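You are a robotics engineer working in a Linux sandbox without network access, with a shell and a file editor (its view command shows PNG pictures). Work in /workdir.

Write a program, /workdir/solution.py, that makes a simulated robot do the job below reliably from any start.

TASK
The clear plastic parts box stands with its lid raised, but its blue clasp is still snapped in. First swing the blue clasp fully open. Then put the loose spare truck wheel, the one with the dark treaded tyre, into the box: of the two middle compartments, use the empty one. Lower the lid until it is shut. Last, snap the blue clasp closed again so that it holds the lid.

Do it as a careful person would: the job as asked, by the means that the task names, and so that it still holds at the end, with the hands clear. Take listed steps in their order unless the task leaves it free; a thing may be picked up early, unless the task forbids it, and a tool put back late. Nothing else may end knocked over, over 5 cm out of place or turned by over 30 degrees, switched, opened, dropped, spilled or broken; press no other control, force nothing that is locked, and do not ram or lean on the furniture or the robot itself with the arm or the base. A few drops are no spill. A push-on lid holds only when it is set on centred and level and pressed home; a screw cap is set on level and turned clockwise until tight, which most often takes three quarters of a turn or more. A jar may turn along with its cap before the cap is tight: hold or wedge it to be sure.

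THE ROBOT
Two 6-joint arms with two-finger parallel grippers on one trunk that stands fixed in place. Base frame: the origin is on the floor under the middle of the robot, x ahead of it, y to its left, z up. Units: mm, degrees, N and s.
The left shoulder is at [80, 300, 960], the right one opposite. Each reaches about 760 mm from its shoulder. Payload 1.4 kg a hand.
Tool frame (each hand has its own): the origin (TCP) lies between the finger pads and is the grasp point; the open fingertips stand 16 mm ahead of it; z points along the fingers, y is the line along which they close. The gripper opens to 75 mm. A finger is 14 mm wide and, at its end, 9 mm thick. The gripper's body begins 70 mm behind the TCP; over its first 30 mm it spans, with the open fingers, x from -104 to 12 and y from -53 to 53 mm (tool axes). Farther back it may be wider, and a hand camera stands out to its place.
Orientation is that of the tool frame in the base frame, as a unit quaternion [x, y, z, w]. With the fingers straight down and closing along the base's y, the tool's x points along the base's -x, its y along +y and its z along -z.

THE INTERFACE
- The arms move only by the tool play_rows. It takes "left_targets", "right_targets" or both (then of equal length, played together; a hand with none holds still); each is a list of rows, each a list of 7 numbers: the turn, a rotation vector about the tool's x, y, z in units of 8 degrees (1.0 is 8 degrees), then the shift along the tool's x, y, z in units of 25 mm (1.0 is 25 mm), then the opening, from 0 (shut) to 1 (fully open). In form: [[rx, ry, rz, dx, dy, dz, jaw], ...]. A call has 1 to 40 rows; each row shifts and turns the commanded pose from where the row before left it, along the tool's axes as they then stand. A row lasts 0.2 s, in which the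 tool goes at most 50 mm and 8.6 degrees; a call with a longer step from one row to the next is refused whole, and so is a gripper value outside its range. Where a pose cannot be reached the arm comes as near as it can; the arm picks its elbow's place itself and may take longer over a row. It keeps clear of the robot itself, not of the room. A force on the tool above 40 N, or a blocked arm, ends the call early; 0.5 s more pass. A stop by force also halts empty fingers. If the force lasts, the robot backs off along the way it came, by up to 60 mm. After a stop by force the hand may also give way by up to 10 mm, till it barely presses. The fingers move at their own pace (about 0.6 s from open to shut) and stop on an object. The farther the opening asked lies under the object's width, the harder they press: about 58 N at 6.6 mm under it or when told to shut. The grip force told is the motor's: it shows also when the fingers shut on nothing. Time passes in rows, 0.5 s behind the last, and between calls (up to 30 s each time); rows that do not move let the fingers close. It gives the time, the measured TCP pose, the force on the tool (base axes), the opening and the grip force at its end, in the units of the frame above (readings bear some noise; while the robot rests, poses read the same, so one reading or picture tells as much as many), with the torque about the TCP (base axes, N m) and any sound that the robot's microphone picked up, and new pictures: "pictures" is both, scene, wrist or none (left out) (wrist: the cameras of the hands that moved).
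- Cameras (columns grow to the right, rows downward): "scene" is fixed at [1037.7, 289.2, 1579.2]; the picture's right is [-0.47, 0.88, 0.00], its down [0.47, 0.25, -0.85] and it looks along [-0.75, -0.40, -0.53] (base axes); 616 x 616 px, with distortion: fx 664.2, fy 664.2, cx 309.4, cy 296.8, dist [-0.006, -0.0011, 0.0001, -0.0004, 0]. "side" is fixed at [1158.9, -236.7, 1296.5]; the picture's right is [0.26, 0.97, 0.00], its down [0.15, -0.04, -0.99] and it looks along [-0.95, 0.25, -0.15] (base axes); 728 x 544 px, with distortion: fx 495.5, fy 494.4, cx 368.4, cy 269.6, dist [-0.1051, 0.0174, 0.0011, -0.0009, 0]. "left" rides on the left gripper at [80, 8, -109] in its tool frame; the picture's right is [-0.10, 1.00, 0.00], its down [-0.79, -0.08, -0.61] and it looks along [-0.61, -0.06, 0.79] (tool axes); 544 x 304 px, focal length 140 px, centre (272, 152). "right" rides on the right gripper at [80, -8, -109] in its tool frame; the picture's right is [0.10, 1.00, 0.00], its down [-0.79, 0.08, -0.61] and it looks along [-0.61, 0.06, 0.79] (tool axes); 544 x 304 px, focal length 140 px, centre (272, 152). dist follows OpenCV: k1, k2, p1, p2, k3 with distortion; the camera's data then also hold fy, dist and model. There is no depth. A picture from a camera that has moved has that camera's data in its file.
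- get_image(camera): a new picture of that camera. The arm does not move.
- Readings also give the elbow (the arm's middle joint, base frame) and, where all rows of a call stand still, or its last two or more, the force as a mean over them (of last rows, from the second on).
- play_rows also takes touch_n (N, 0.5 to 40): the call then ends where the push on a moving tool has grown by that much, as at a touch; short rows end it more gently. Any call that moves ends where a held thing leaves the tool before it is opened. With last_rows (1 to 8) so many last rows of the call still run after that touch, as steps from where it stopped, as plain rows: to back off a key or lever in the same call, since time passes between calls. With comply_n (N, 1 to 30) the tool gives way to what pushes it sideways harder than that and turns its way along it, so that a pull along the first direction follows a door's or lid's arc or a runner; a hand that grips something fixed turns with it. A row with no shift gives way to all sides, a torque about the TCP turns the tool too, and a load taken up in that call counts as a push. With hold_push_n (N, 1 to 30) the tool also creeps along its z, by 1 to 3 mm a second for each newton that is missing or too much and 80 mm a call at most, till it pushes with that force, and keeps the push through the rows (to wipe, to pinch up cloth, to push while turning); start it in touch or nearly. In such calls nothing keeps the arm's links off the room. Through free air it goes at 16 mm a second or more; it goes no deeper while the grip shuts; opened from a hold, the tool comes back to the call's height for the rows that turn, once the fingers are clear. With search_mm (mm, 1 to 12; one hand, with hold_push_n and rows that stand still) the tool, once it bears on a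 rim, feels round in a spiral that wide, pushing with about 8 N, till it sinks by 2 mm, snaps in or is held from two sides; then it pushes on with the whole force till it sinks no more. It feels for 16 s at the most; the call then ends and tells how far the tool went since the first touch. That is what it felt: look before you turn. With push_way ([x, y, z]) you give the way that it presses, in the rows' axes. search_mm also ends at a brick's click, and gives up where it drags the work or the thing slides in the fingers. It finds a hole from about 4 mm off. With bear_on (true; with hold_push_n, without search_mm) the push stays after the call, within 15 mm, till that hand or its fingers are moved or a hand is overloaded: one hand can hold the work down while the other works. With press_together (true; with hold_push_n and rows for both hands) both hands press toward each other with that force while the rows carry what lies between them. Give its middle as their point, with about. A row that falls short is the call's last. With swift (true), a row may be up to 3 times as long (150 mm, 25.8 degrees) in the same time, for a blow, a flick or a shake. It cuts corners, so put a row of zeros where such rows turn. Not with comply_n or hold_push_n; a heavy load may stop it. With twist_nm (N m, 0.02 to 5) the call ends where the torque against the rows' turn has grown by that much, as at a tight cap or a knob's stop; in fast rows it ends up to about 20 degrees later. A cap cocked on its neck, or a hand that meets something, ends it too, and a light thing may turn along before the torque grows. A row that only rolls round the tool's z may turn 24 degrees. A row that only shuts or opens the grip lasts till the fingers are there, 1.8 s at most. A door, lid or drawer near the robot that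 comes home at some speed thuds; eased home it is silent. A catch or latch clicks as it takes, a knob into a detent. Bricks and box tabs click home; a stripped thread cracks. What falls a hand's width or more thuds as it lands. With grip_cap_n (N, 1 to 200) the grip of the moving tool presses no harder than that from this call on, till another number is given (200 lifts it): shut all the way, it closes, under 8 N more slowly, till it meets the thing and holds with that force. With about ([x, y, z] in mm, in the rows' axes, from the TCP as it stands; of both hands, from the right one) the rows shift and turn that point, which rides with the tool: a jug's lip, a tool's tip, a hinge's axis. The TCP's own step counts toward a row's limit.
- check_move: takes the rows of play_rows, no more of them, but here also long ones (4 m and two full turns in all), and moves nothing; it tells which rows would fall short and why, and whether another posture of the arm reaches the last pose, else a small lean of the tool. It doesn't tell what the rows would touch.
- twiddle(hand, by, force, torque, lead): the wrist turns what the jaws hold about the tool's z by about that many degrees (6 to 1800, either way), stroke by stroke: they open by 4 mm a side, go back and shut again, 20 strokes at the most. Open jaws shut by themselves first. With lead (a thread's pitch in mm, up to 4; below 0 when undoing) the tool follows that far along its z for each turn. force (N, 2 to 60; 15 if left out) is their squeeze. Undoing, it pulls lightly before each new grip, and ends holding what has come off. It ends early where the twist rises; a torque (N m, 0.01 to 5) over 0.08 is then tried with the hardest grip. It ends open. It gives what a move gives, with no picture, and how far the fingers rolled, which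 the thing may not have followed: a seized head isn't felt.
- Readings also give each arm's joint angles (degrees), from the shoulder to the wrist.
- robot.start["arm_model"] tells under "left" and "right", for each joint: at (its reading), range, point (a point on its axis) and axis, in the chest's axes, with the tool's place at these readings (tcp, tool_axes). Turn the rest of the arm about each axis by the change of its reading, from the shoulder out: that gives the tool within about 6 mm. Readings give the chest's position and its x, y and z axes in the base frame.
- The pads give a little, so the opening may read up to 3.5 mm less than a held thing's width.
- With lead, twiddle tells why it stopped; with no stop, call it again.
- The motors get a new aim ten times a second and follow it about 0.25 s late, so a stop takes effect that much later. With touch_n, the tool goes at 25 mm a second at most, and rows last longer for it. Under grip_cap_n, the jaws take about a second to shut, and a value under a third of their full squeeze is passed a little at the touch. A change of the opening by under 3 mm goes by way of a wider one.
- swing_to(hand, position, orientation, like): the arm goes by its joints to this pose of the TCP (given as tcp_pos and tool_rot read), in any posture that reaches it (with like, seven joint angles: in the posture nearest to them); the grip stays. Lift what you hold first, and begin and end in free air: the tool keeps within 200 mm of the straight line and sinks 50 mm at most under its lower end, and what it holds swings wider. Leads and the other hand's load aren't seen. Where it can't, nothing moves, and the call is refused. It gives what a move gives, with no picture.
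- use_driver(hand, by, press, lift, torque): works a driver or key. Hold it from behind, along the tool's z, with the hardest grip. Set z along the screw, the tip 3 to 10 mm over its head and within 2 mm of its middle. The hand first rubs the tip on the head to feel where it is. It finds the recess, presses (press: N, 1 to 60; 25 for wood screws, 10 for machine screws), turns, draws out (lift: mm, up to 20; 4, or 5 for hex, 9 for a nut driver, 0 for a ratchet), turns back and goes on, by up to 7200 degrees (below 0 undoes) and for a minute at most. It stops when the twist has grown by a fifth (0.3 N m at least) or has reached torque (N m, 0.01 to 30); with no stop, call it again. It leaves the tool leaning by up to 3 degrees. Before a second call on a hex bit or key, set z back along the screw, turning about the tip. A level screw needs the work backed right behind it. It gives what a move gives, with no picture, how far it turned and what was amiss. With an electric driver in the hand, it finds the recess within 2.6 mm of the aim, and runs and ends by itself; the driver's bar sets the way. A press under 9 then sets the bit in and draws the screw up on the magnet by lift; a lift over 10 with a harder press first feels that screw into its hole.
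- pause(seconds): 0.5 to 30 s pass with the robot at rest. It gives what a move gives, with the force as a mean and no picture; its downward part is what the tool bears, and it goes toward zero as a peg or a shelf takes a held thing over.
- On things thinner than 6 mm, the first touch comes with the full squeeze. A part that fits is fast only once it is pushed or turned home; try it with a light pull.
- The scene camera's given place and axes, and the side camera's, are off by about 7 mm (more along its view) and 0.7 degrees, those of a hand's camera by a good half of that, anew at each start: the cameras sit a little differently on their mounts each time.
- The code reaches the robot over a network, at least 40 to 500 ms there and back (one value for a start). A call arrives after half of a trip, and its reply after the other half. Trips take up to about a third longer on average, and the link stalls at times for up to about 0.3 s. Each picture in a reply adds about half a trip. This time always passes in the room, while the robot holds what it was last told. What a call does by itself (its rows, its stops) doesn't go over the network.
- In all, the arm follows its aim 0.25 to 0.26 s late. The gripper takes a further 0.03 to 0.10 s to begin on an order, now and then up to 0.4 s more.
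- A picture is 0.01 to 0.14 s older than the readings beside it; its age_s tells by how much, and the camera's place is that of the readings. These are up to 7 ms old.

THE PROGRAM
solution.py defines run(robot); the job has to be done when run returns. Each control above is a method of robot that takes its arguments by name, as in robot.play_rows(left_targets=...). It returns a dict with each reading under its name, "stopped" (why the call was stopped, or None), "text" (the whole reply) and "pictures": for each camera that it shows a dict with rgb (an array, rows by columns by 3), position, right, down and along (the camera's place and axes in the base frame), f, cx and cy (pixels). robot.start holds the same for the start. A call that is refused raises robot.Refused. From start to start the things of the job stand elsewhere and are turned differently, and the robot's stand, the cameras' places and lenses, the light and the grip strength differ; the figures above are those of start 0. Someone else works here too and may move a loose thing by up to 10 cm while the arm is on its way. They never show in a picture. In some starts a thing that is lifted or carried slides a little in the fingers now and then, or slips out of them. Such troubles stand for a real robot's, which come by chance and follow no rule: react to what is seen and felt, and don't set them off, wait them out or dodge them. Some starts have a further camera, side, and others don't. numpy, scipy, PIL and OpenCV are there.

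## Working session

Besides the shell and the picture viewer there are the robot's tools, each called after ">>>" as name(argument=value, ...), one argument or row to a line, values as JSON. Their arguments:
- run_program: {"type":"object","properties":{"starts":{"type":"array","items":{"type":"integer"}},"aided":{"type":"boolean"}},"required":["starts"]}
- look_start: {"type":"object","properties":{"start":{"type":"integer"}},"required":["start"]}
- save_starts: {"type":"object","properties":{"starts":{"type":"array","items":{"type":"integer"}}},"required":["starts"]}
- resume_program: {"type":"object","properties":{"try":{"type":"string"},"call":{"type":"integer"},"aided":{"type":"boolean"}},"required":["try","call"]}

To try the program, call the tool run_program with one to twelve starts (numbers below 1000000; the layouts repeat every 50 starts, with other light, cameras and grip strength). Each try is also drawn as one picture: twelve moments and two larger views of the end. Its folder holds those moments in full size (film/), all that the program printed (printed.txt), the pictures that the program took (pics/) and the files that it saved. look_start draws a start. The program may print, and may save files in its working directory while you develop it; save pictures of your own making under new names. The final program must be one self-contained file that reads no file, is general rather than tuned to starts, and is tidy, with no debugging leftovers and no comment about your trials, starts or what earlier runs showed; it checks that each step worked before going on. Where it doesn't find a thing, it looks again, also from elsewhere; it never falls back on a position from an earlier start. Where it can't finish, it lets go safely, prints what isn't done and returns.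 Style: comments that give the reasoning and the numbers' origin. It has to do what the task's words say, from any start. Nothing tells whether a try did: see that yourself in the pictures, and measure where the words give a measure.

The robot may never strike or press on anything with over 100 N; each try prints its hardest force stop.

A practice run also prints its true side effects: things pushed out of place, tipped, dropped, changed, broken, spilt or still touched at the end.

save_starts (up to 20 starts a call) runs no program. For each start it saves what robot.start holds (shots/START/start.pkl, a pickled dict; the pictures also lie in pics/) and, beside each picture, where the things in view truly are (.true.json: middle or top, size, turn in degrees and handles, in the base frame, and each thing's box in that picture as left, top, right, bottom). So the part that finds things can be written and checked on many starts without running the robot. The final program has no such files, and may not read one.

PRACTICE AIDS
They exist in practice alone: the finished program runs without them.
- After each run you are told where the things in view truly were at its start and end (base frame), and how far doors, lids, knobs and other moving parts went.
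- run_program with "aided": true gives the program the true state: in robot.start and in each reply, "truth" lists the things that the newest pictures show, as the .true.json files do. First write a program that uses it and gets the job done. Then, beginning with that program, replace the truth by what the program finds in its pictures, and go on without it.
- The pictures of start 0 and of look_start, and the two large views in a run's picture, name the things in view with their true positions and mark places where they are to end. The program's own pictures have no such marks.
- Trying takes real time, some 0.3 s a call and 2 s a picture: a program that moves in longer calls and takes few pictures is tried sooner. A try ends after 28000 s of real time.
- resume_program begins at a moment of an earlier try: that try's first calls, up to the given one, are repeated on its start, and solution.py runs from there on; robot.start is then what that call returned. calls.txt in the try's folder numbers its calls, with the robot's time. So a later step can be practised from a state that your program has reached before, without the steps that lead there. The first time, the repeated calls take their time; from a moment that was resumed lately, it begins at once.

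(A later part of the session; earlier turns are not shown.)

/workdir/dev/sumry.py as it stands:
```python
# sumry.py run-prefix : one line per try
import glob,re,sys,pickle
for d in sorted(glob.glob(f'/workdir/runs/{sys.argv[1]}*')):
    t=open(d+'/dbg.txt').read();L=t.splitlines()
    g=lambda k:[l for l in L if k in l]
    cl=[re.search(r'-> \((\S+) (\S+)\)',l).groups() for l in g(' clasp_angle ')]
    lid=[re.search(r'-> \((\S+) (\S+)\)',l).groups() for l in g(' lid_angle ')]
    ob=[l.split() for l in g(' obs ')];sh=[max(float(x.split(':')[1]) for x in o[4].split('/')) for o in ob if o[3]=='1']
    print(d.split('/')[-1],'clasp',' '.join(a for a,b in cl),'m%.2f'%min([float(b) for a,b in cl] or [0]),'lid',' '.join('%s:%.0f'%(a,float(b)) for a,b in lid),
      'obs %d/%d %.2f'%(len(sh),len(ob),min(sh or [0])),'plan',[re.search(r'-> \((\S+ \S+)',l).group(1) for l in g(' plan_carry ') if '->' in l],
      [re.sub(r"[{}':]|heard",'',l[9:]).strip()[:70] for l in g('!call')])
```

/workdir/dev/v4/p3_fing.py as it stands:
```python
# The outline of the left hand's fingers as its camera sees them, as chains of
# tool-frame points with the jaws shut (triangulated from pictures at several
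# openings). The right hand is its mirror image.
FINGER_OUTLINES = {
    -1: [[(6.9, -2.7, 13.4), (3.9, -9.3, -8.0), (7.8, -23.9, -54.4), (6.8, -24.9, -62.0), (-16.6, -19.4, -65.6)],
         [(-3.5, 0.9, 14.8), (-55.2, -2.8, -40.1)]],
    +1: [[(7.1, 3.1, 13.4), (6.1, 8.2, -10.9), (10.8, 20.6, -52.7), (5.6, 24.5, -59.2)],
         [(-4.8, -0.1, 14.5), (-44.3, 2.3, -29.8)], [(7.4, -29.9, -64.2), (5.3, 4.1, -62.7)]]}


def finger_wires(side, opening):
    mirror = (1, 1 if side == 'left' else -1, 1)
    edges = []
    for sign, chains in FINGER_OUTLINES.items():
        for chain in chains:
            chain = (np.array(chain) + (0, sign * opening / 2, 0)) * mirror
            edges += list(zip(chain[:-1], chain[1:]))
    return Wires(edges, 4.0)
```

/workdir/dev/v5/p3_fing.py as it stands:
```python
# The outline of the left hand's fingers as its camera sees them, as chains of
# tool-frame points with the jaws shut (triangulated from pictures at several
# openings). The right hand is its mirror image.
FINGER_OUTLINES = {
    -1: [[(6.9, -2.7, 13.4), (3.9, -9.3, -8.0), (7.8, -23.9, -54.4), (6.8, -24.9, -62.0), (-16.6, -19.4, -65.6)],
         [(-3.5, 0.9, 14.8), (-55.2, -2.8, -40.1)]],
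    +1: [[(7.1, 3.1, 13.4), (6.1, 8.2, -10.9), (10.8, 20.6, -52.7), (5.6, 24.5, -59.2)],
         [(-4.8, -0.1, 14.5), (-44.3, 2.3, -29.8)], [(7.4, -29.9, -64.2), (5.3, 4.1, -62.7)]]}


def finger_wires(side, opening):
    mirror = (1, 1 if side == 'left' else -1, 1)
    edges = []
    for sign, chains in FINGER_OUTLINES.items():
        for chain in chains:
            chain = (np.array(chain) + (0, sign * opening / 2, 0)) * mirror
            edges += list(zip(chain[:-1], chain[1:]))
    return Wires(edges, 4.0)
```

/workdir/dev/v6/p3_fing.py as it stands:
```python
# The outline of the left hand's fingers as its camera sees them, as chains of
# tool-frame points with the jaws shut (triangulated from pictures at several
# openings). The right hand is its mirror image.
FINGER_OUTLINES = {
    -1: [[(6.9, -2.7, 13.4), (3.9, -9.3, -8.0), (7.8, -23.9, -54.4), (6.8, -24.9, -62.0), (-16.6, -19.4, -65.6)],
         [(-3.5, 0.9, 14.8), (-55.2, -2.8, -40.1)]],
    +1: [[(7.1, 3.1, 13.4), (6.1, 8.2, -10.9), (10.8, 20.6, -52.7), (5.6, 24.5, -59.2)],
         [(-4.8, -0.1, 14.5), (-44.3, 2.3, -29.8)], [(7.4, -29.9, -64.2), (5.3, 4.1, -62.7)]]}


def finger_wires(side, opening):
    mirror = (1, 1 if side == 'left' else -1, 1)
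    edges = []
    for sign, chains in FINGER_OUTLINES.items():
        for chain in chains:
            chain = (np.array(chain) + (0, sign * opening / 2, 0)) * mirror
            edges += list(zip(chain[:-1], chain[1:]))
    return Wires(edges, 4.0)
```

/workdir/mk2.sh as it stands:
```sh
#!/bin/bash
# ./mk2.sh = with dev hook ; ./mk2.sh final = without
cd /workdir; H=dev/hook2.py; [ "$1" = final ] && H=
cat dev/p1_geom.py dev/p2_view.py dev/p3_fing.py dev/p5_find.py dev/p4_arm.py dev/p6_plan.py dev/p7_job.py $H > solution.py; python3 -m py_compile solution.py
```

>>> run_program(
  starts=[120003,130008,140009,150017,160032,170034,180036,190040,200042,210048,220049,230011],
  aided=true,
)

```text
start 120003: the program ran to its end; ended at 318 s after 152 calls; force stops 0; side effects: none; picture: runs/038_start120003/film.png
truly, at the start (base frame, mm): parts box clasp middle [457.0, 23.0, 891.0], turned to 0.0 degrees (shut 0.0, open 70.0); spare truck wheel middle [671.0, 255.0, 874.0], turned -103.0 degrees; middle right compartment top [542.0, -104.0, 863.0], turned -148.0 degrees; parts box lid middle [650.0, -192.0, 1042.0], turned to 85.0 degrees (shut 0.0, open 105.0); washer middle [489.0, -58.0, 865.0], turned -147.0 degrees; clear parts box middle [580.0, -80.0, 878.0], turned -148.0 degrees; washer middle [491.0, -23.0, 865.0], turned -147.0 degrees; blue spare wheel hub middle [666.0, -162.0, 873.0], turned -127.0 degrees; washer middle [494.0, 11.0, 865.0], turned -147.0 degrees; ball bearing middle [612.0, -72.0, 867.0], turned -147.0 degrees; nut middle [579.0, 49.0, 868.0], turned -147.0 degrees; nut middle [568.0, 24.0, 868.0], turned -122.0 degrees; grey spare wheel hub middle [671.0, -112.0, 873.0], turned -147.0 degrees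; nut middle [558.0, -2.0, 868.0], turned -97.0 degrees; ball bearing middle [626.0, -39.0, 867.0], turned -147.0 degrees; sponge middle [795.0, -250.0, 876.0]
truly, at the end (base frame, mm): parts box clasp middle [461.0, 27.0, 891.0], turned to 0.1 degrees (shut 0.0, open 70.0); spare truck wheel middle [549.0, -102.0, 878.0], turned -124.0 degrees; middle right compartment top [544.0, -102.0, 863.0], turned -149.0 degrees; parts box lid middle [581.0, -77.0, 898.0], turned to -0.0 degrees (shut 0.0, open 105.0)
truly, parts that move: parts box clasp turns from 0 (shut) to 70 (open) degrees: 0 at the start, 0 to 70 on the way, 0.1 at the end; parts box lid turns from 0 (shut) to 105 (open) degrees: 85 at the start, -0 to 85 on the way, -0 at the end
Done.

start 130008: the program ran to its end; ended at 343 s after 157 calls; force stops 0; side effects: none; picture: runs/038_start130008/film.png
truly, at the start (base frame, mm): parts box clasp middle [453.0, 53.0, 891.0], turned to 0.0 degrees (shut 0.0, open 70.0); spare truck wheel middle [519.0, 243.0, 874.0], turned -64.0 degrees; middle right compartment top [538.0, -74.0, 863.0], turned -148.0 degrees; parts box lid middle [646.0, -162.0, 1042.0], turned to 85.0 degrees (shut 0.0, open 105.0); washer middle [490.0, 41.0, 865.0], turned -147.0 degrees; washer middle [485.0, -28.0, 865.0], turned -147.0 degrees; nut middle [575.0, 79.0, 868.0], turned -147.0 degrees; nut middle [564.0, 54.0, 868.0], turned -122.0 degrees; clear parts box middle [576.0, -50.0, 878.0], turned -148.0 degrees; washer middle [487.0, 7.0, 865.0], turned -147.0 degrees; blue spare wheel hub middle [662.0, -132.0, 873.0], turned -127.0 degrees; nut middle [554.0, 28.0, 868.0], turned -97.0 degrees; ball bearing middle [608.0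, -42.0, 867.0], turned -147.0 degrees; grey spare wheel hub middle [667.0, -82.0, 873.0], turned -147.0 degrees; sponge middle [745.0, -350.0, 876.0]; ball bearing middle [622.0, -9.0, 867.0], turned -147.0 degrees
truly, at the end (base frame, mm): parts box clasp middle [454.0, 53.0, 891.0], turned to 0.0 degrees (shut 0.0, open 70.0); spare truck wheel middle [531.0, -71.0, 878.0], turned -80.0 degrees; middle right compartment top [539.0, -74.0, 863.0], turned -148.0 degrees; parts box lid middle [576.0, -49.0, 898.0], turned to -0.0 degrees (shut 0.0, open 105.0)
truly, parts that move: parts box clasp turns from 0 (shut) to 70 (open) degrees: 0 at the start, 0 to 70 on the way, 0 at the end; parts box lid turns from 0 (shut) to 105 (open) degrees: 85 at the start, -0 to 85 on the way, -0 at the end
Done.

start 140009: the program ran to its end; ended at 379 s after 191 calls; force stops 0; side effects: none; picture: runs/038_start140009/film.png
truly, at the start (base frame, mm): parts box clasp middle [457.0, -47.0, 891.0], turned to 0.0 degrees (shut 0.0, open 70.0); spare truck wheel middle [671.0, 103.0, 874.0], turned -44.0 degrees; middle right compartment top [542.0, -174.0, 863.0], turned -148.0 degrees; parts box lid middle [650.0, -262.0, 1042.0], turned to 85.0 degrees (shut 0.0, open 105.0); washer middle [489.0, -128.0, 865.0], turned -147.0 degrees; washer middle [491.0, -93.0, 865.0], turned -147.0 degrees; clear parts box middle [580.0, -150.0, 878.0], turned -148.0 degrees; washer middle [494.0, -59.0, 865.0], turned -147.0 degrees; ball bearing middle [612.0, -142.0, 867.0], turned -147.0 degrees; blue spare wheel hub middle [666.0, -232.0, 873.0], turned -127.0 degrees; nut middle [558.0, -72.0, 868.0], turned -97.0 degrees; grey spare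 wheel hub middle [671.0, -182.0, 873.0], turned -147.0 degrees; ball bearing middle [626.0, -109.0, 867.0], turned -147.0 degrees; nut middle [568.0, -46.0, 868.0], turned -122.0 degrees; nut middle [579.0, -21.0, 868.0], turned -147.0 degrees; sponge middle [795.0, -350.0, 876.0]
truly, at the end (base frame, mm): parts box clasp middle [459.0, -49.0, 891.0], turned to 0.0 degrees (shut 0.0, open 70.0); spare truck wheel middle [548.0, -180.0, 878.0], turned -77.0 degrees; middle right compartment top [543.0, -177.0, 863.0], turned -148.0 degrees; parts box lid middle [580.0, -151.0, 898.0], turned to -0.0 degrees (shut 0.0, open 105.0); washer middle [491.0, -130.0, 865.0], turned -147.0 degrees; washer middle [493.0, -95.0, 865.0], turned -147.0 degrees; clear parts box middle [582.0, -153.0, 878.0], turned -148.0 degrees
truly, parts that move: parts box clasp turns from 0 (shut) to 70 (open) degrees: 0 at the start, 0 to 70 on the way, 0 at the end; parts box lid turns from 0 (shut) to 105 (open) degrees: 85 at the start, -0 to 85 on the way, -0 at the end
Done.

start 150017: the program ran to its end; ended at 305 s after 153 calls; force stops 0; side effects: none; picture: runs/038_start150017/film.png
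truly, at the start (base frame, mm): parts box clasp middle [457.0, 51.0, 891.0], turned to 0.0 degrees (shut 0.0, open 70.0); spare truck wheel middle [692.0, 197.0, 874.0], turned 78.0 degrees; middle right compartment top [542.0, -76.0, 863.0], turned -148.0 degrees; parts box lid middle [650.0, -164.0, 1042.0], turned to 85.0 degrees (shut 0.0, open 105.0); washer middle [494.0, 39.0, 865.0], turned -147.0 degrees; washer middle [489.0, -30.0, 865.0], turned -147.0 degrees; nut middle [579.0, 77.0, 868.0], turned -147.0 degrees; nut middle [568.0, 52.0, 868.0], turned -122.0 degrees; clear parts box middle [580.0, -52.0, 878.0], turned -148.0 degrees; washer middle [491.0, 5.0, 865.0], turned -147.0 degrees; nut middle [558.0, 26.0, 868.0], turned -97.0 degrees; blue spare wheel hub middle [666.0, -134.0, 873.0], turned -127.0 degrees; ball bearing middle [612.0, -44.0, 867.0], turned -147.0 degrees; grey spare wheel hub middle [671.0, -84.0, 873.0], turned -147.0 degrees; ball bearing middle [626.0, -11.0, 867.0], turned -147.0 degrees; failed grey print with shifted layers middle [756.0, 431.0, 867.0], turned 164.0 degrees
truly, at the end (base frame, mm): parts box clasp middle [461.0, 50.0, 891.0], turned to 0.0 degrees (shut 0.0, open 70.0); spare truck wheel middle [554.0, -83.0, 878.0], turned 76.0 degrees; middle right compartment top [545.0, -77.0, 863.0], turned -148.0 degrees; parts box lid middle [582.0, -52.0, 898.0], turned to -0.0 degrees (shut 0.0, open 105.0)
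truly, parts that move: parts box clasp turns from 0 (shut) to 70 (open) degrees: 0 at the start, 0 to 70 on the way, 0 at the end; parts box lid turns from 0 (shut) to 105 (open) degrees: 85 at the start, -0 to 85 on the way, -0 at the end
Done.

start 160032: the program ran to its end; ended at 294 s after 151 calls; force stops 0; side effects: none; picture: runs/038_start160032/film.png
truly, at the start (base frame, mm): parts box clasp middle [457.0, 31.0, 891.0], turned to 0.0 degrees (shut 0.0, open 70.0); spare truck wheel middle [629.0, 262.0, 874.0], turned -170.0 degrees; middle right compartment top [542.0, -96.0, 863.0], turned -148.0 degrees; parts box lid middle [650.0, -184.0, 1042.0], turned to 85.0 degrees (shut 0.0, open 105.0); washer middle [489.0, -50.0, 865.0], turned -147.0 degrees; clear parts box middle [580.0, -72.0, 878.0], turned -148.0 degrees; washer middle [494.0, 19.0, 865.0], turned -147.0 degrees; washer middle [491.0, -15.0, 865.0], turned -147.0 degrees; nut middle [579.0, 57.0, 868.0], turned -147.0 degrees; blue spare wheel hub middle [666.0, -154.0, 873.0], turned -127.0 degrees; nut middle [568.0, 32.0, 868.0], turned -122.0 degrees; ball bearing middle [612.0, -64.0, 867.0], turned -147.0 degrees; nut middle [558.0, 6.0, 868.0], turned -97.0 degrees; grey spare wheel hub middle [671.0, -104.0, 873.0], turned -147.0 degrees; ball bearing middle [626.0, -31.0, 867.0], turned -147.0 degrees; sponge middle [795.0, -300.0, 876.0]
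truly, at the end (base frame, mm): parts box clasp middle [461.0, 33.0, 891.0], turned to 0.0 degrees (shut 0.0, open 70.0); spare truck wheel middle [550.0, -102.0, 878.0], turned 168.0 degrees; middle right compartment top [545.0, -95.0, 863.0], turned -149.0 degrees; parts box lid middle [582.0, -70.0, 898.0], turned to -0.0 degrees (shut 0.0, open 105.0)
truly, parts that move: parts box clasp turns from 0 (shut) to 70 (open) degrees: 0 at the start, 0 to 70 on the way, 0 at the end; parts box lid turns from 0 (shut) to 105 (open) degrees: 85 at the start, -0 to 85 on the way, -0 at the end
Done.

start 170034: the program ran to its end; ended at 281 s after 139 calls; force stops 0; side effects: none; picture: runs/038_start170034/film.png
truly, at the start (base frame, mm): parts box clasp middle [460.0, 53.0, 891.0], turned to 0.0 degrees (shut 0.0, open 70.0); spare truck wheel middle [528.0, 257.0, 874.0], turned -135.0 degrees; middle right compartment top [545.0, -74.0, 863.0], turned -148.0 degrees; parts box lid middle [653.0, -162.0, 1042.0], turned to 85.0 degrees (shut 0.0, open 105.0); washer middle [497.0, 41.0, 865.0], turned -147.0 degrees; nut middle [582.0, 79.0, 868.0], turned -147.0 degrees; washer middle [492.0, -28.0, 865.0], turned -147.0 degrees; nut middle [571.0, 54.0, 868.0], turned -122.0 degrees; washer middle [494.0, 7.0, 865.0], turned -147.0 degrees; clear parts box middle [583.0, -50.0, 878.0], turned -148.0 degrees; nut middle [561.0, 28.0, 868.0], turned -97.0 degrees; blue spare wheel hub middle [669.0, -132.0, 873.0], turned -127.0 degrees; ball bearing middle [615.0, -42.0, 867.0], turned -147.0 degrees; sponge middle [745.0, -350.0, 876.0]; grey spare wheel hub middle [674.0, -82.0, 873.0], turned -147.0 degrees; ball bearing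 middle [629.0, -9.0, 867.0], turned -147.0 degrees
truly, at the end (base frame, mm): parts box clasp middle [460.0, 49.0, 891.0], turned to 0.0 degrees (shut 0.0, open 70.0); spare truck wheel middle [552.0, -80.0, 878.0], turned -154.0 degrees; middle right compartment top [547.0, -77.0, 863.0], turned -147.0 degrees; parts box lid middle [583.0, -51.0, 898.0], turned to -0.0 degrees (shut 0.0, open 105.0)
truly, parts that move: parts box clasp turns from 0 (shut) to 70 (open) degrees: 0 at the start, 0 to 70 on the way, 0 at the end; parts box lid turns from 0 (shut) to 105 (open) degrees: 85 at the start, -0 to 85 on the way, -0 at the end
Done.

start 180036: the program ran to its end; ended at 357 s after 178 calls; force stops 0; side effects: none; picture: runs/038_start180036/film.png
truly, at the start (base frame, mm): parts box clasp middle [457.0, -66.0, 891.0], turned to 0.0 degrees (shut 0.0, open 70.0); spare truck wheel middle [524.0, 177.0, 874.0], turned -153.0 degrees; middle right compartment top [542.0, -193.0, 863.0], turned -148.0 degrees; parts box lid middle [650.0, -281.0, 1042.0], turned to 85.0 degrees (shut 0.0, open 105.0); washer middle [489.0, -147.0, 865.0], turned -147.0 degrees; washer middle [491.0, -112.0, 865.0], turned -147.0 degrees; clear parts box middle [580.0, -169.0, 878.0], turned -148.0 degrees; washer middle [494.0, -78.0, 865.0], turned -147.0 degrees; ball bearing middle [612.0, -161.0, 867.0], turned -147.0 degrees; nut middle [558.0, -91.0, 868.0], turned -97.0 degrees; blue spare wheel hub middle [666.0, -251.0, 873.0], turned -127.0 degrees; ball bearing middle [626.0, -128.0, 867.0], turned -147.0 degrees; nut middle [568.0, -65.0, 868.0], turned -122.0 degrees; grey spare wheel hub middle [671.0, -201.0, 873.0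], turned -147.0 degrees; nut middle [579.0, -40.0, 868.0], turned -147.0 degrees; sponge middle [795.0, -300.0, 876.0]
truly, at the end (base frame, mm): parts box clasp middle [463.0, -71.0, 891.0], turned to 0.0 degrees (shut 0.0, open 70.0); spare truck wheel middle [556.0, -201.0, 878.0], turned 168.0 degrees; middle right compartment top [547.0, -198.0, 863.0], turned -148.0 degrees; parts box lid middle [584.0, -173.0, 898.0], turned to -0.0 degrees (shut 0.0, open 105.0); washer middle [494.0, -152.0, 865.0], turned -147.0 degrees; washer middle [497.0, -117.0, 865.0], turned -147.0 degrees; clear parts box middle [585.0, -174.0, 878.0], turned -148.0 degrees
truly, parts that move: parts box clasp turns from 0 (shut) to 70 (open) degrees: 0 at the start, 0 to 70 on the way, 0 at the end; parts box lid turns from 0 (shut) to 105 (open) degrees: 85 at the start, -0 to 85 on the way, -0 at the end
Done.

start 190040: the program ran to its end; ended at 398 s after 165 calls; force stops 0; side effects: none; picture: runs/038_start190040/film.png
truly, at the start (base frame, mm): parts box clasp middle [457.0, -80.0, 891.0], turned to 0.0 degrees (shut 0.0, open 70.0); spare truck wheel middle [515.0, 189.0, 874.0], turned 27.0 degrees; middle right compartment top [542.0, -207.0, 863.0], turned -148.0 degrees; parts box lid middle [650.0, -295.0, 1042.0], turned to 85.0 degrees (shut 0.0, open 105.0); washer middle [489.0, -161.0, 865.0], turned -147.0 degrees; washer middle [491.0, -126.0, 865.0], turned -147.0 degrees; clear parts box middle [580.0, -183.0, 878.0], turned -148.0 degrees; washer middle [494.0, -92.0, 865.0], turned -147.0 degrees; ball bearing middle [612.0, -175.0, 867.0], turned -147.0 degrees; nut middle [558.0, -105.0, 868.0], turned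 -97.0 degrees; blue spare wheel hub middle [666.0, -265.0, 873.0], turned -127.0 degrees; nut middle [568.0, -79.0, 868.0], turned -122.0 degrees; ball bearing middle [626.0, -142.0, 867.0], turned -147.0 degrees; grey spare wheel hub middle [671.0, -215.0, 873.0], turned -147.0 degrees; nut middle [579.0, -54.0, 868.0], turned -147.0 degrees; sponge middle [795.0, -300.0, 876.0]
truly, at the end (base frame, mm): parts box clasp middle [461.0, -80.0, 891.0], turned to 0.0 degrees (shut 0.0, open 70.0); spare truck wheel middle [552.0, -210.0, 878.0], turned -11.0 degrees; middle right compartment top [545.0, -208.0, 863.0], turned -149.0 degrees; parts box lid middle [582.0, -183.0, 898.0], turned to -0.0 degrees (shut 0.0, open 105.0); washer middle [492.0, -161.0, 865.0], turned -147.0 degrees; washer middle [495.0, -127.0, 865.0], turned -147.0 degrees; clear parts box middle [584.0, -184.0, 878.0], turned -149.0 degrees; washer middle [497.0, -93.0, 865.0], turned -147.0 degrees
truly, parts that move: parts box clasp turns from 0 (shut) to 70 (open) degrees: 0 at the start, 0 to 70 on the way, 0 at the end; parts box lid turns from 0 (shut) to 105 (open) degrees: 85 at the start, -0 to 85 on the way, -0 at the end
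Done.

start 200042: the program ran to its end; ended at 291 s after 146 calls; force stops 0; side effects: none; picture: runs/038_start200042/film.png
truly, at the start (base frame, mm): parts box clasp middle [457.0, 158.0, 891.0], turned to 0.0 degrees (shut 0.0, open 70.0); spare truck wheel middle [617.0, 388.0, 874.0], turned 92.0 degrees; middle right compartment top [542.0, 31.0, 863.0], turned -148.0 degrees; parts box lid middle [650.0, -57.0, 1042.0], turned to 85.0 degrees (shut 0.0, open 105.0); washer middle [494.0, 146.0, 865.0], turned -147.0 degrees; washer middle [491.0, 112.0, 865.0], turned -147.0 degrees; nut middle [579.0, 184.0, 868.0], turned -147.0 degrees; nut middle [568.0, 159.0, 868.0], turned -122.0 degrees; nut middle [558.0, 133.0, 868.0], turned -97.0 degrees; washer middle [489.0, 77.0, 865.0], turned -147.0 degrees; clear parts box middle [580.0, 55.0, 878.0], turned -148.0 degrees; ball bearing middle [626.0, 96.0, 867.0], turned -147.0 degrees; ball bearing middle [612.0, 63.0, 867.0], turned -147.0 degrees; blue spare wheel hub middle [666.0, -27.0, 873.0], turned -127.0 degrees; grey spare wheel hub middle [671.0, 23.0, 873.0], turned -147.0 degrees; white USB test lamp middle [797.0, 286.0, 864.0], turned 105.0 degrees
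truly, at the end (base frame, mm): parts box clasp middle [459.0, 158.0, 891.0], turned to 0.0 degrees (shut 0.0, open 70.0); spare truck wheel middle [552.0, 28.0, 878.0], turned 68.0 degrees; middle right compartment top [544.0, 31.0, 863.0], turned -148.0 degrees; parts box lid middle [581.0, 56.0, 898.0], turned to -0.0 degrees (shut 0.0, open 105.0); washer middle [496.0, 145.0, 865.0], turned -147.0 degrees; washer middle [493.0, 111.0, 865.0], turned -147.0 degrees; nut middle [581.0, 183.0, 868.0], turned -147.0 degrees; nut middle [570.0, 158.0, 868.0], turned -122.0 degrees; nut middle [560.0, 133.0, 868.0], turned -97.0 degrees; washer middle [491.0, 77.0, 865.0], turned -147.0 degrees
truly, parts that move: parts box clasp turns from 0 (shut) to 70 (open) degrees: 0 at the start, 0 to 70 on the way, 0 at the end; parts box lid turns from 0 (shut) to 105 (open) degrees: 85 at the start, -0 to 85 on the way, -0 at the end
Done.

start 210048: the program ran to its end; ended at 349 s after 173 calls; force stops 0; side effects: none; picture: runs/038_start210048/film.png
truly, at the start (base frame, mm): parts box clasp middle [457.0, -18.0, 891.0], turned to 0.0 degrees (shut 0.0, open 70.0); spare truck wheel middle [605.0, 266.0, 874.0], turned -64.0 degrees; middle right compartment top [542.0, -145.0, 863.0], turned -148.0 degrees; parts box lid middle [650.0, -233.0, 1042.0], turned to 85.0 degrees (shut 0.0, open 105.0); washer middle [489.0, -99.0, 865.0], turned -147.0 degrees; washer middle [491.0, -64.0, 865.0], turned -147.0 degrees; clear parts box middle [580.0, -121.0, 878.0], turned -148.0 degrees; ball bearing middle [612.0, -113.0, 867.0], turned -147.0 degrees; blue spare wheel hub middle [666.0, -203.0, 873.0], turned -127.0 degrees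; washer middle [494.0, -30.0, 865.0], turned -147.0 degrees; nut middle [558.0, -43.0, 868.0], turned -97.0 degrees; grey spare wheel hub middle [671.0, -153.0, 873.0], turned -147.0 degrees; ball bearing middle [626.0, -80.0, 867.0], turned -147.0 degrees; nut middle [568.0, -17.0, 868.0], turned -122.0 degrees; nut middle [579.0, 8.0, 868.0], turned -147.0 degrees; sponge middle [795.0, -250.0, 876.0]
truly, at the end (base frame, mm): parts box clasp middle [461.0, -28.0, 891.0], turned to 0.0 degrees (shut 0.0, open 70.0); spare truck wheel middle [558.0, -154.0, 878.0], turned -110.0 degrees; middle right compartment top [548.0, -154.0, 863.0], turned -147.0 degrees; parts box lid middle [584.0, -128.0, 898.0], turned to -0.0 degrees (shut 0.0, open 105.0); washer middle [495.0, -108.0, 865.0], turned -146.0 degrees
truly, parts that move: parts box clasp turns from 0 (shut) to 70 (open) degrees: 0 at the start, 0 to 70 on the way, 0 at the end; parts box lid turns from 0 (shut) to 105 (open) degrees: 85 at the start, -0 to 85 on the way, -0 at the end
Done.

start 220049: the program ran to its end; ended at 348 s after 153 calls; force stops 0; side effects: none; picture: runs/038_start220049/film.png
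truly, at the start (base frame, mm): parts box clasp middle [457.0, 66.0, 891.0], turned to 0.0 degrees (shut 0.0, open 70.0); spare truck wheel middle [694.0, 255.0, 874.0], turned 85.0 degrees; middle right compartment top [542.0, -61.0, 863.0], turned -148.0 degrees; parts box lid middle [650.0, -149.0, 1042.0], turned to 85.0 degrees (shut 0.0, open 105.0); washer middle [494.0, 54.0, 865.0], turned -147.0 degrees; nut middle [579.0, 92.0, 868.0], turned -147.0 degrees; nut middle [568.0, 67.0, 868.0], turned -122.0 degrees; washer middle [491.0, 20.0, 865.0], turned -147.0 degrees; washer middle [489.0, -15.0, 865.0], turned -147.0 degrees; nut middle [558.0, 41.0, 868.0], turned -97.0 degrees; clear parts box middle [580.0, -37.0, 878.0], turned -148.0 degrees; blue spare wheel hub middle [666.0, -119.0, 873.0], turned -127.0 degrees; ball bearing middle [612.0, -29.0, 867.0], turned -147.0 degrees; grey spare wheel hub middle [671.0, -69.0, 873.0], turned -147.0 degrees; ball bearing middle [626.0, 4.0, 867.0], turned -147.0 degrees; sponge middle [795.0, -300.0, 876.0]
truly, at the end (base frame, mm): parts box clasp middle [459.0, 70.0, 891.0], turned to 0.0 degrees (shut 0.0, open 70.0); spare truck wheel middle [536.0, -56.0, 878.0], turned 67.0 degrees; middle right compartment top [543.0, -58.0, 863.0], turned -149.0 degrees; parts box lid middle [580.0, -33.0, 898.0], turned to -0.0 degrees (shut 0.0, open 105.0); washer middle [495.0, 57.0, 865.0], turned -147.0 degrees
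truly, parts that move: parts box clasp turns from 0 (shut) to 70 (open) degrees: 0 at the start, 0 to 70 on the way, 0 at the end; parts box lid turns from 0 (shut) to 105 (open) degrees: 85 at the start, -0 to 85 on the way, -0 at the end
Done.

start 230011: the program ran to its end; ended at 367 s after 172 calls; force stops 0; side effects: none; picture: runs/038_start230011/film.png
truly, at the start (base frame, mm): parts box clasp middle [407.0, -56.0, 891.0], turned to 0.0 degrees (shut 0.0, open 70.0); spare truck wheel middle [623.0, 80.0, 874.0], turned 71.0 degrees; middle right compartment top [492.0, -183.0, 863.0], turned -148.0 degrees; parts box lid middle [600.0, -271.0, 1042.0], turned to 85.0 degrees (shut 0.0, open 105.0); washer middle [439.0, -137.0, 865.0], turned -147.0 degrees; washer middle [441.0, -102.0, 865.0], turned -147.0 degrees; clear parts box middle [530.0, -159.0, 878.0], turned -148.0 degrees; washer middle [444.0, -68.0, 865.0], turned -147.0 degrees; ball bearing middle [562.0, -151.0, 867.0], turned -147.0 degrees; nut middle [508.0, -81.0, 868.0], turned -97.0 degrees; blue spare wheel hub middle [616.0, -241.0, 873.0], turned -127.0 degrees; nut middle [518.0, -55.0, 868.0], turned -122.0 degrees; ball bearing middle [576.0, -118.0, 867.0], turned -147.0 degrees; grey spare wheel hub middle [621.0, -191.0, 873.0], turned -147.0 degrees; nut middle [529.0, -30.0, 868.0], turned -147.0 degrees; failed grey print with shifted layers middle [706.0, 531.0, 867.0], turned 164.0 degrees
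truly, at the end (base frame, mm): parts box clasp middle [412.0, -61.0, 891.0], turned to 0.0 degrees (shut 0.0, open 70.0); spare truck wheel middle [505.0, -190.0, 878.0], turned 38.0 degrees; middle right compartment top [496.0, -188.0, 863.0], turned -148.0 degrees; parts box lid middle [533.0, -163.0, 898.0], turned to -0.0 degrees (shut 0.0, open 105.0); washer middle [444.0, -142.0, 865.0], turned -147.0 degrees; washer middle [446.0, -107.0, 865.0], turned -147.0 degrees; clear parts box middle [535.0, -165.0, 878.0], turned -148.0 degrees; blue spare wheel hub middle [620.0, -247.0, 873.0], turned -127.0 degrees; ball bearing middle [566.0, -157.0, 867.0], turned -147.0 degrees; washer middle [448.0, -73.0, 865.0], turned -147.0 degrees; grey spare wheel hub middle [625.0, -197.0, 873.0], turned -147.0 degrees; nut middle [513.0, -86.0, 868.0], turned -97.0 degrees
truly, parts that move: parts box clasp turns from 0 (shut) to 70 (open) degrees: 0 at the start, 0 to 70 on the way, 0 at the end; parts box lid turns from 0 (shut) to 105 (open) degrees: 85 at the start, -0 to 85 on the way, -0 at the end
Done.
```

```bash
cd /workdir; tail -3 solution.py | cut -c1-80; python3 dev/sumry.py 038 | cut -c1-190; grep -c RAISED runs/038*/dbg.txt | tr '\n' ' '
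```

```text
    try: _run(Rec(robot))
    except Exception: say(traceback.format_exc());print('CRASH',traceback.format
    finally: pickle.dump(LOG,open('log.pkl','wb'))
038_start120003 clasp 0 32 66 66 64 44 0 m0.88 lid 85:314 85.5:186 24.5:25 17:15 16.5:14 16:10 obs 20/21 0.49 plan ['L 50', 'L 50'] ['101  thud', '146  click']
038_start130008 clasp 0 36 68 68 66 40 0 m0.84 lid 85:362 85.5:214 26.5:33 24.5:17 16:18 16.5:16 obs 19/19 0.53 plan ['L 45', 'L 45'] ['105  thud', '149  click']
038_start140009 clasp 0 34 68 68 68 40 0 m0.92 lid 85:278 85:189 26.5:27 16.5:24 15.5:27 16.5:42 obs 25/25 0.53 plan ['L 50', 'L 50', 'R 45', 'R 45'] ['137  thud', '183  click']
038_start150017 clasp 0 38 68 66 64 40 0 m0.88 lid 85:305 86.5:125 28:15 17.5:27 21.5:25 17:32 obs 21/21 0.51 plan ['L 50', 'L 50'] ['103  thud', '145  click']
038_start160032 clasp 0 34 68 70 68 38 0 m0.92 lid 85:286 85.5:210 25.5:25 17:15 17:22 17:20 obs 21/21 0.57 plan ['L 45', 'L 45', 'L 45'] ['102  thud', '143  click']
038_start170034 clasp 0 36 70 68 68 36 0 m0.88 lid 85:256 85.5:189 25:30 20.5:15 17:15 17:12 obs 19/19 0.56 plan ['L 45', 'L 45'] ['93  thud', '131  click']
038_start180036 clasp 0 26 54 70 70 40 0 m0.82 lid 85:315 84.5:164 25.5:28 16:31 15:26 16:40 obs 25/25 0.51 plan ['L 35', 'L 35', 'R 45', 'R 45'] ['129  thud', '172  click']
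038_start190040 clasp 0 26 54 70 70 42 0 m0.90 lid 85:298 85:150 26.5:26 15.5:41 14:27 15.5:33 obs 25/25 0.51 plan ['L 35', 'L 35', 'R 45', 'R 45'] ['117  thud', '157  click']
038_start200042 clasp 0 36 68 68 64 44 0 m0.86 lid 85:239 85:224 25.5:40 17.5:20 16.5:16 17:15 obs 20/20 0.59 plan ['L 35', 'L 35'] ['99  thud', '138  click']
038_start210048 clasp 0 32 66 70 66 44 0 m0.89 lid 85:325 84:119 28:35 18:33 17.5:38 18:42 obs 25/25 0.58 plan ['L 30', 'L 30', 'L 30', 'R 45', 'R 45'] ['126  thud', '166  click']
038_start220049 clasp 0 42 66 64 40 0 m0.80 lid 85:59 86:205 86:190 28.5:34 17.5:15 17:20 17:17 obs 21/21 0.42 plan ['L 45', 'L 45', 'L 45'] ['102  thud', '145  click']
038_start230011 clasp 0 38 66 66 66 42 0 m0.90 lid 85.5:139 84.5:132 27.5:28 17:21 19.5:14 17:11 obs 25/25 0.51 plan ['L 45', 'L 45', 'L 40', 'R 35', 'R 35'] ['122  thud', '164  click']
runs/038_start120003/dbg.txt:0 runs/038_start130008/dbg.txt:0 runs/038_start140009/dbg.txt:0 runs/038_start150017/dbg.txt:0 runs/038_start160032/dbg.txt:0 runs/038_start170034/dbg.txt:0 runs/038_start180036/dbg.txt:0 runs/038_start190040/dbg.txt:0 runs/038_start200042/dbg.txt:0 runs/038_start210048/dbg.txt:0 runs/038_start220049/dbg.txt:0 runs/038_start230011/dbg.txt:0 
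```

```bash
cd /workdir; cat dev/hook3.py | cut -c1-170; echo ------; cat dev/hook4.py | cut -c1-170
```

```text
# ---- fault injection (dev only): fault = start // 1000
import os
FAULT=int(os.getcwd().split('start')[-1])//1000;ONCE=set()
def once(k):
    if k in ONCE: return False
    ONCE.add(k);say('INJECT',k);return True
_sd=Job.set_down
def sd(j,arm,yaw,pitch,point,*r):
    into=abs(point[0])<RIM_U
    if FAULT in(1,2,3,9,10) and (into or FAULT==1) and once('drop'):
        here=j.in_box(arm);end=holding((*point[:2],CARRY_Z),yaw,pitch);way=between(here,end,3,2)
        stop={1:999,2:95,3:-99,9:141,10:50}[FAULT]
        k=next((i for i,T in enumerate(way) if apply(T,GRASP)[0]<=stop),len(way)-1)
        if k: arm.follow([j.belief.box@way[k]],18)
        arm.grip(75);raise Failed('injected drop')
    if FAULT==8 and into and once('box'):
        arm.follow([j.belief.box@holding((*point[:2],CARRY_Z),yaw,pitch)],18);j.belief.box=j.belief.box@pose((90,-20,0))
    return _sd(j,arm,yaw,pitch,point,*r)
Job.set_down=sd
_fwh=Job.find_wheel
Job.find_wheel=lambda j:_fwh(j)+(np.array([70,-70,0]) if FAULT==4 and once('wheel') else 0)
_ca=Job.carry
def ca(j,arm,wheel,start,*r):
    if FAULT==5 and once('late'): wheel=wheel+turn('z',start)@(0,25,0)
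    return _ca(j,arm,wheel,start,*r)
Job.carry=ca
_oc=Job.open_clasp
def oc(j):
    if FAULT==6 and once('box'): j.belief.box=j.belief.box@pose((-92,-15,0),turn('z',3))
    _oc(j)
Job.open_clasp=oc
_ll=Job.lower_lid
def ll(j):
    if FAULT==7 and once('box'): j.call(j.right);j.belief.box=j.belief.box@pose((60,70,0),turn('z',-8))
    _ll(j)
Job.lower_lid=ll
------

# ---- repeated staged drops (dev only); wheel step alone
import os
_S=int(os.getcwd().split('start')[-1]);_R=np.random.default_rng(_S);DROPS=[3]
_sd=Job.set_down
def sd(j,arm,yaw,pitch,point):
    if abs(point[0])<RIM_U and DROPS[0]:
        DROPS[0]-=1
        way=between(j.in_box(arm),holding((*point[:2],CARRY_Z),yaw,pitch),3,2)
        way=[T for T in way if (abs(apply(T,GRASP)[:2])<(RIM_U+5,RIM_V+5)).all()]
        T=way[_R.integers(len(way))];arm.follow([j.belief.box@T],18);say('INJECT at',apply(T,GRASP))
        arm.grip(75);raise Failed('staged drop')
    return _sd(j,arm,yaw,pitch,point)
Job.set_down=sd
def _run(robot):
    job=Job(robot)
    for k in range(2):
        if job.attempt('stow',job.stow_wheel): print('STOWED');break
    job.clear_hands()
```

```bash
cd /workdir; ./mk2.sh; cat dev/hook3.py >> solution.py; python3 -m py_compile solution.py && echo ok
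```

```text
ok
```

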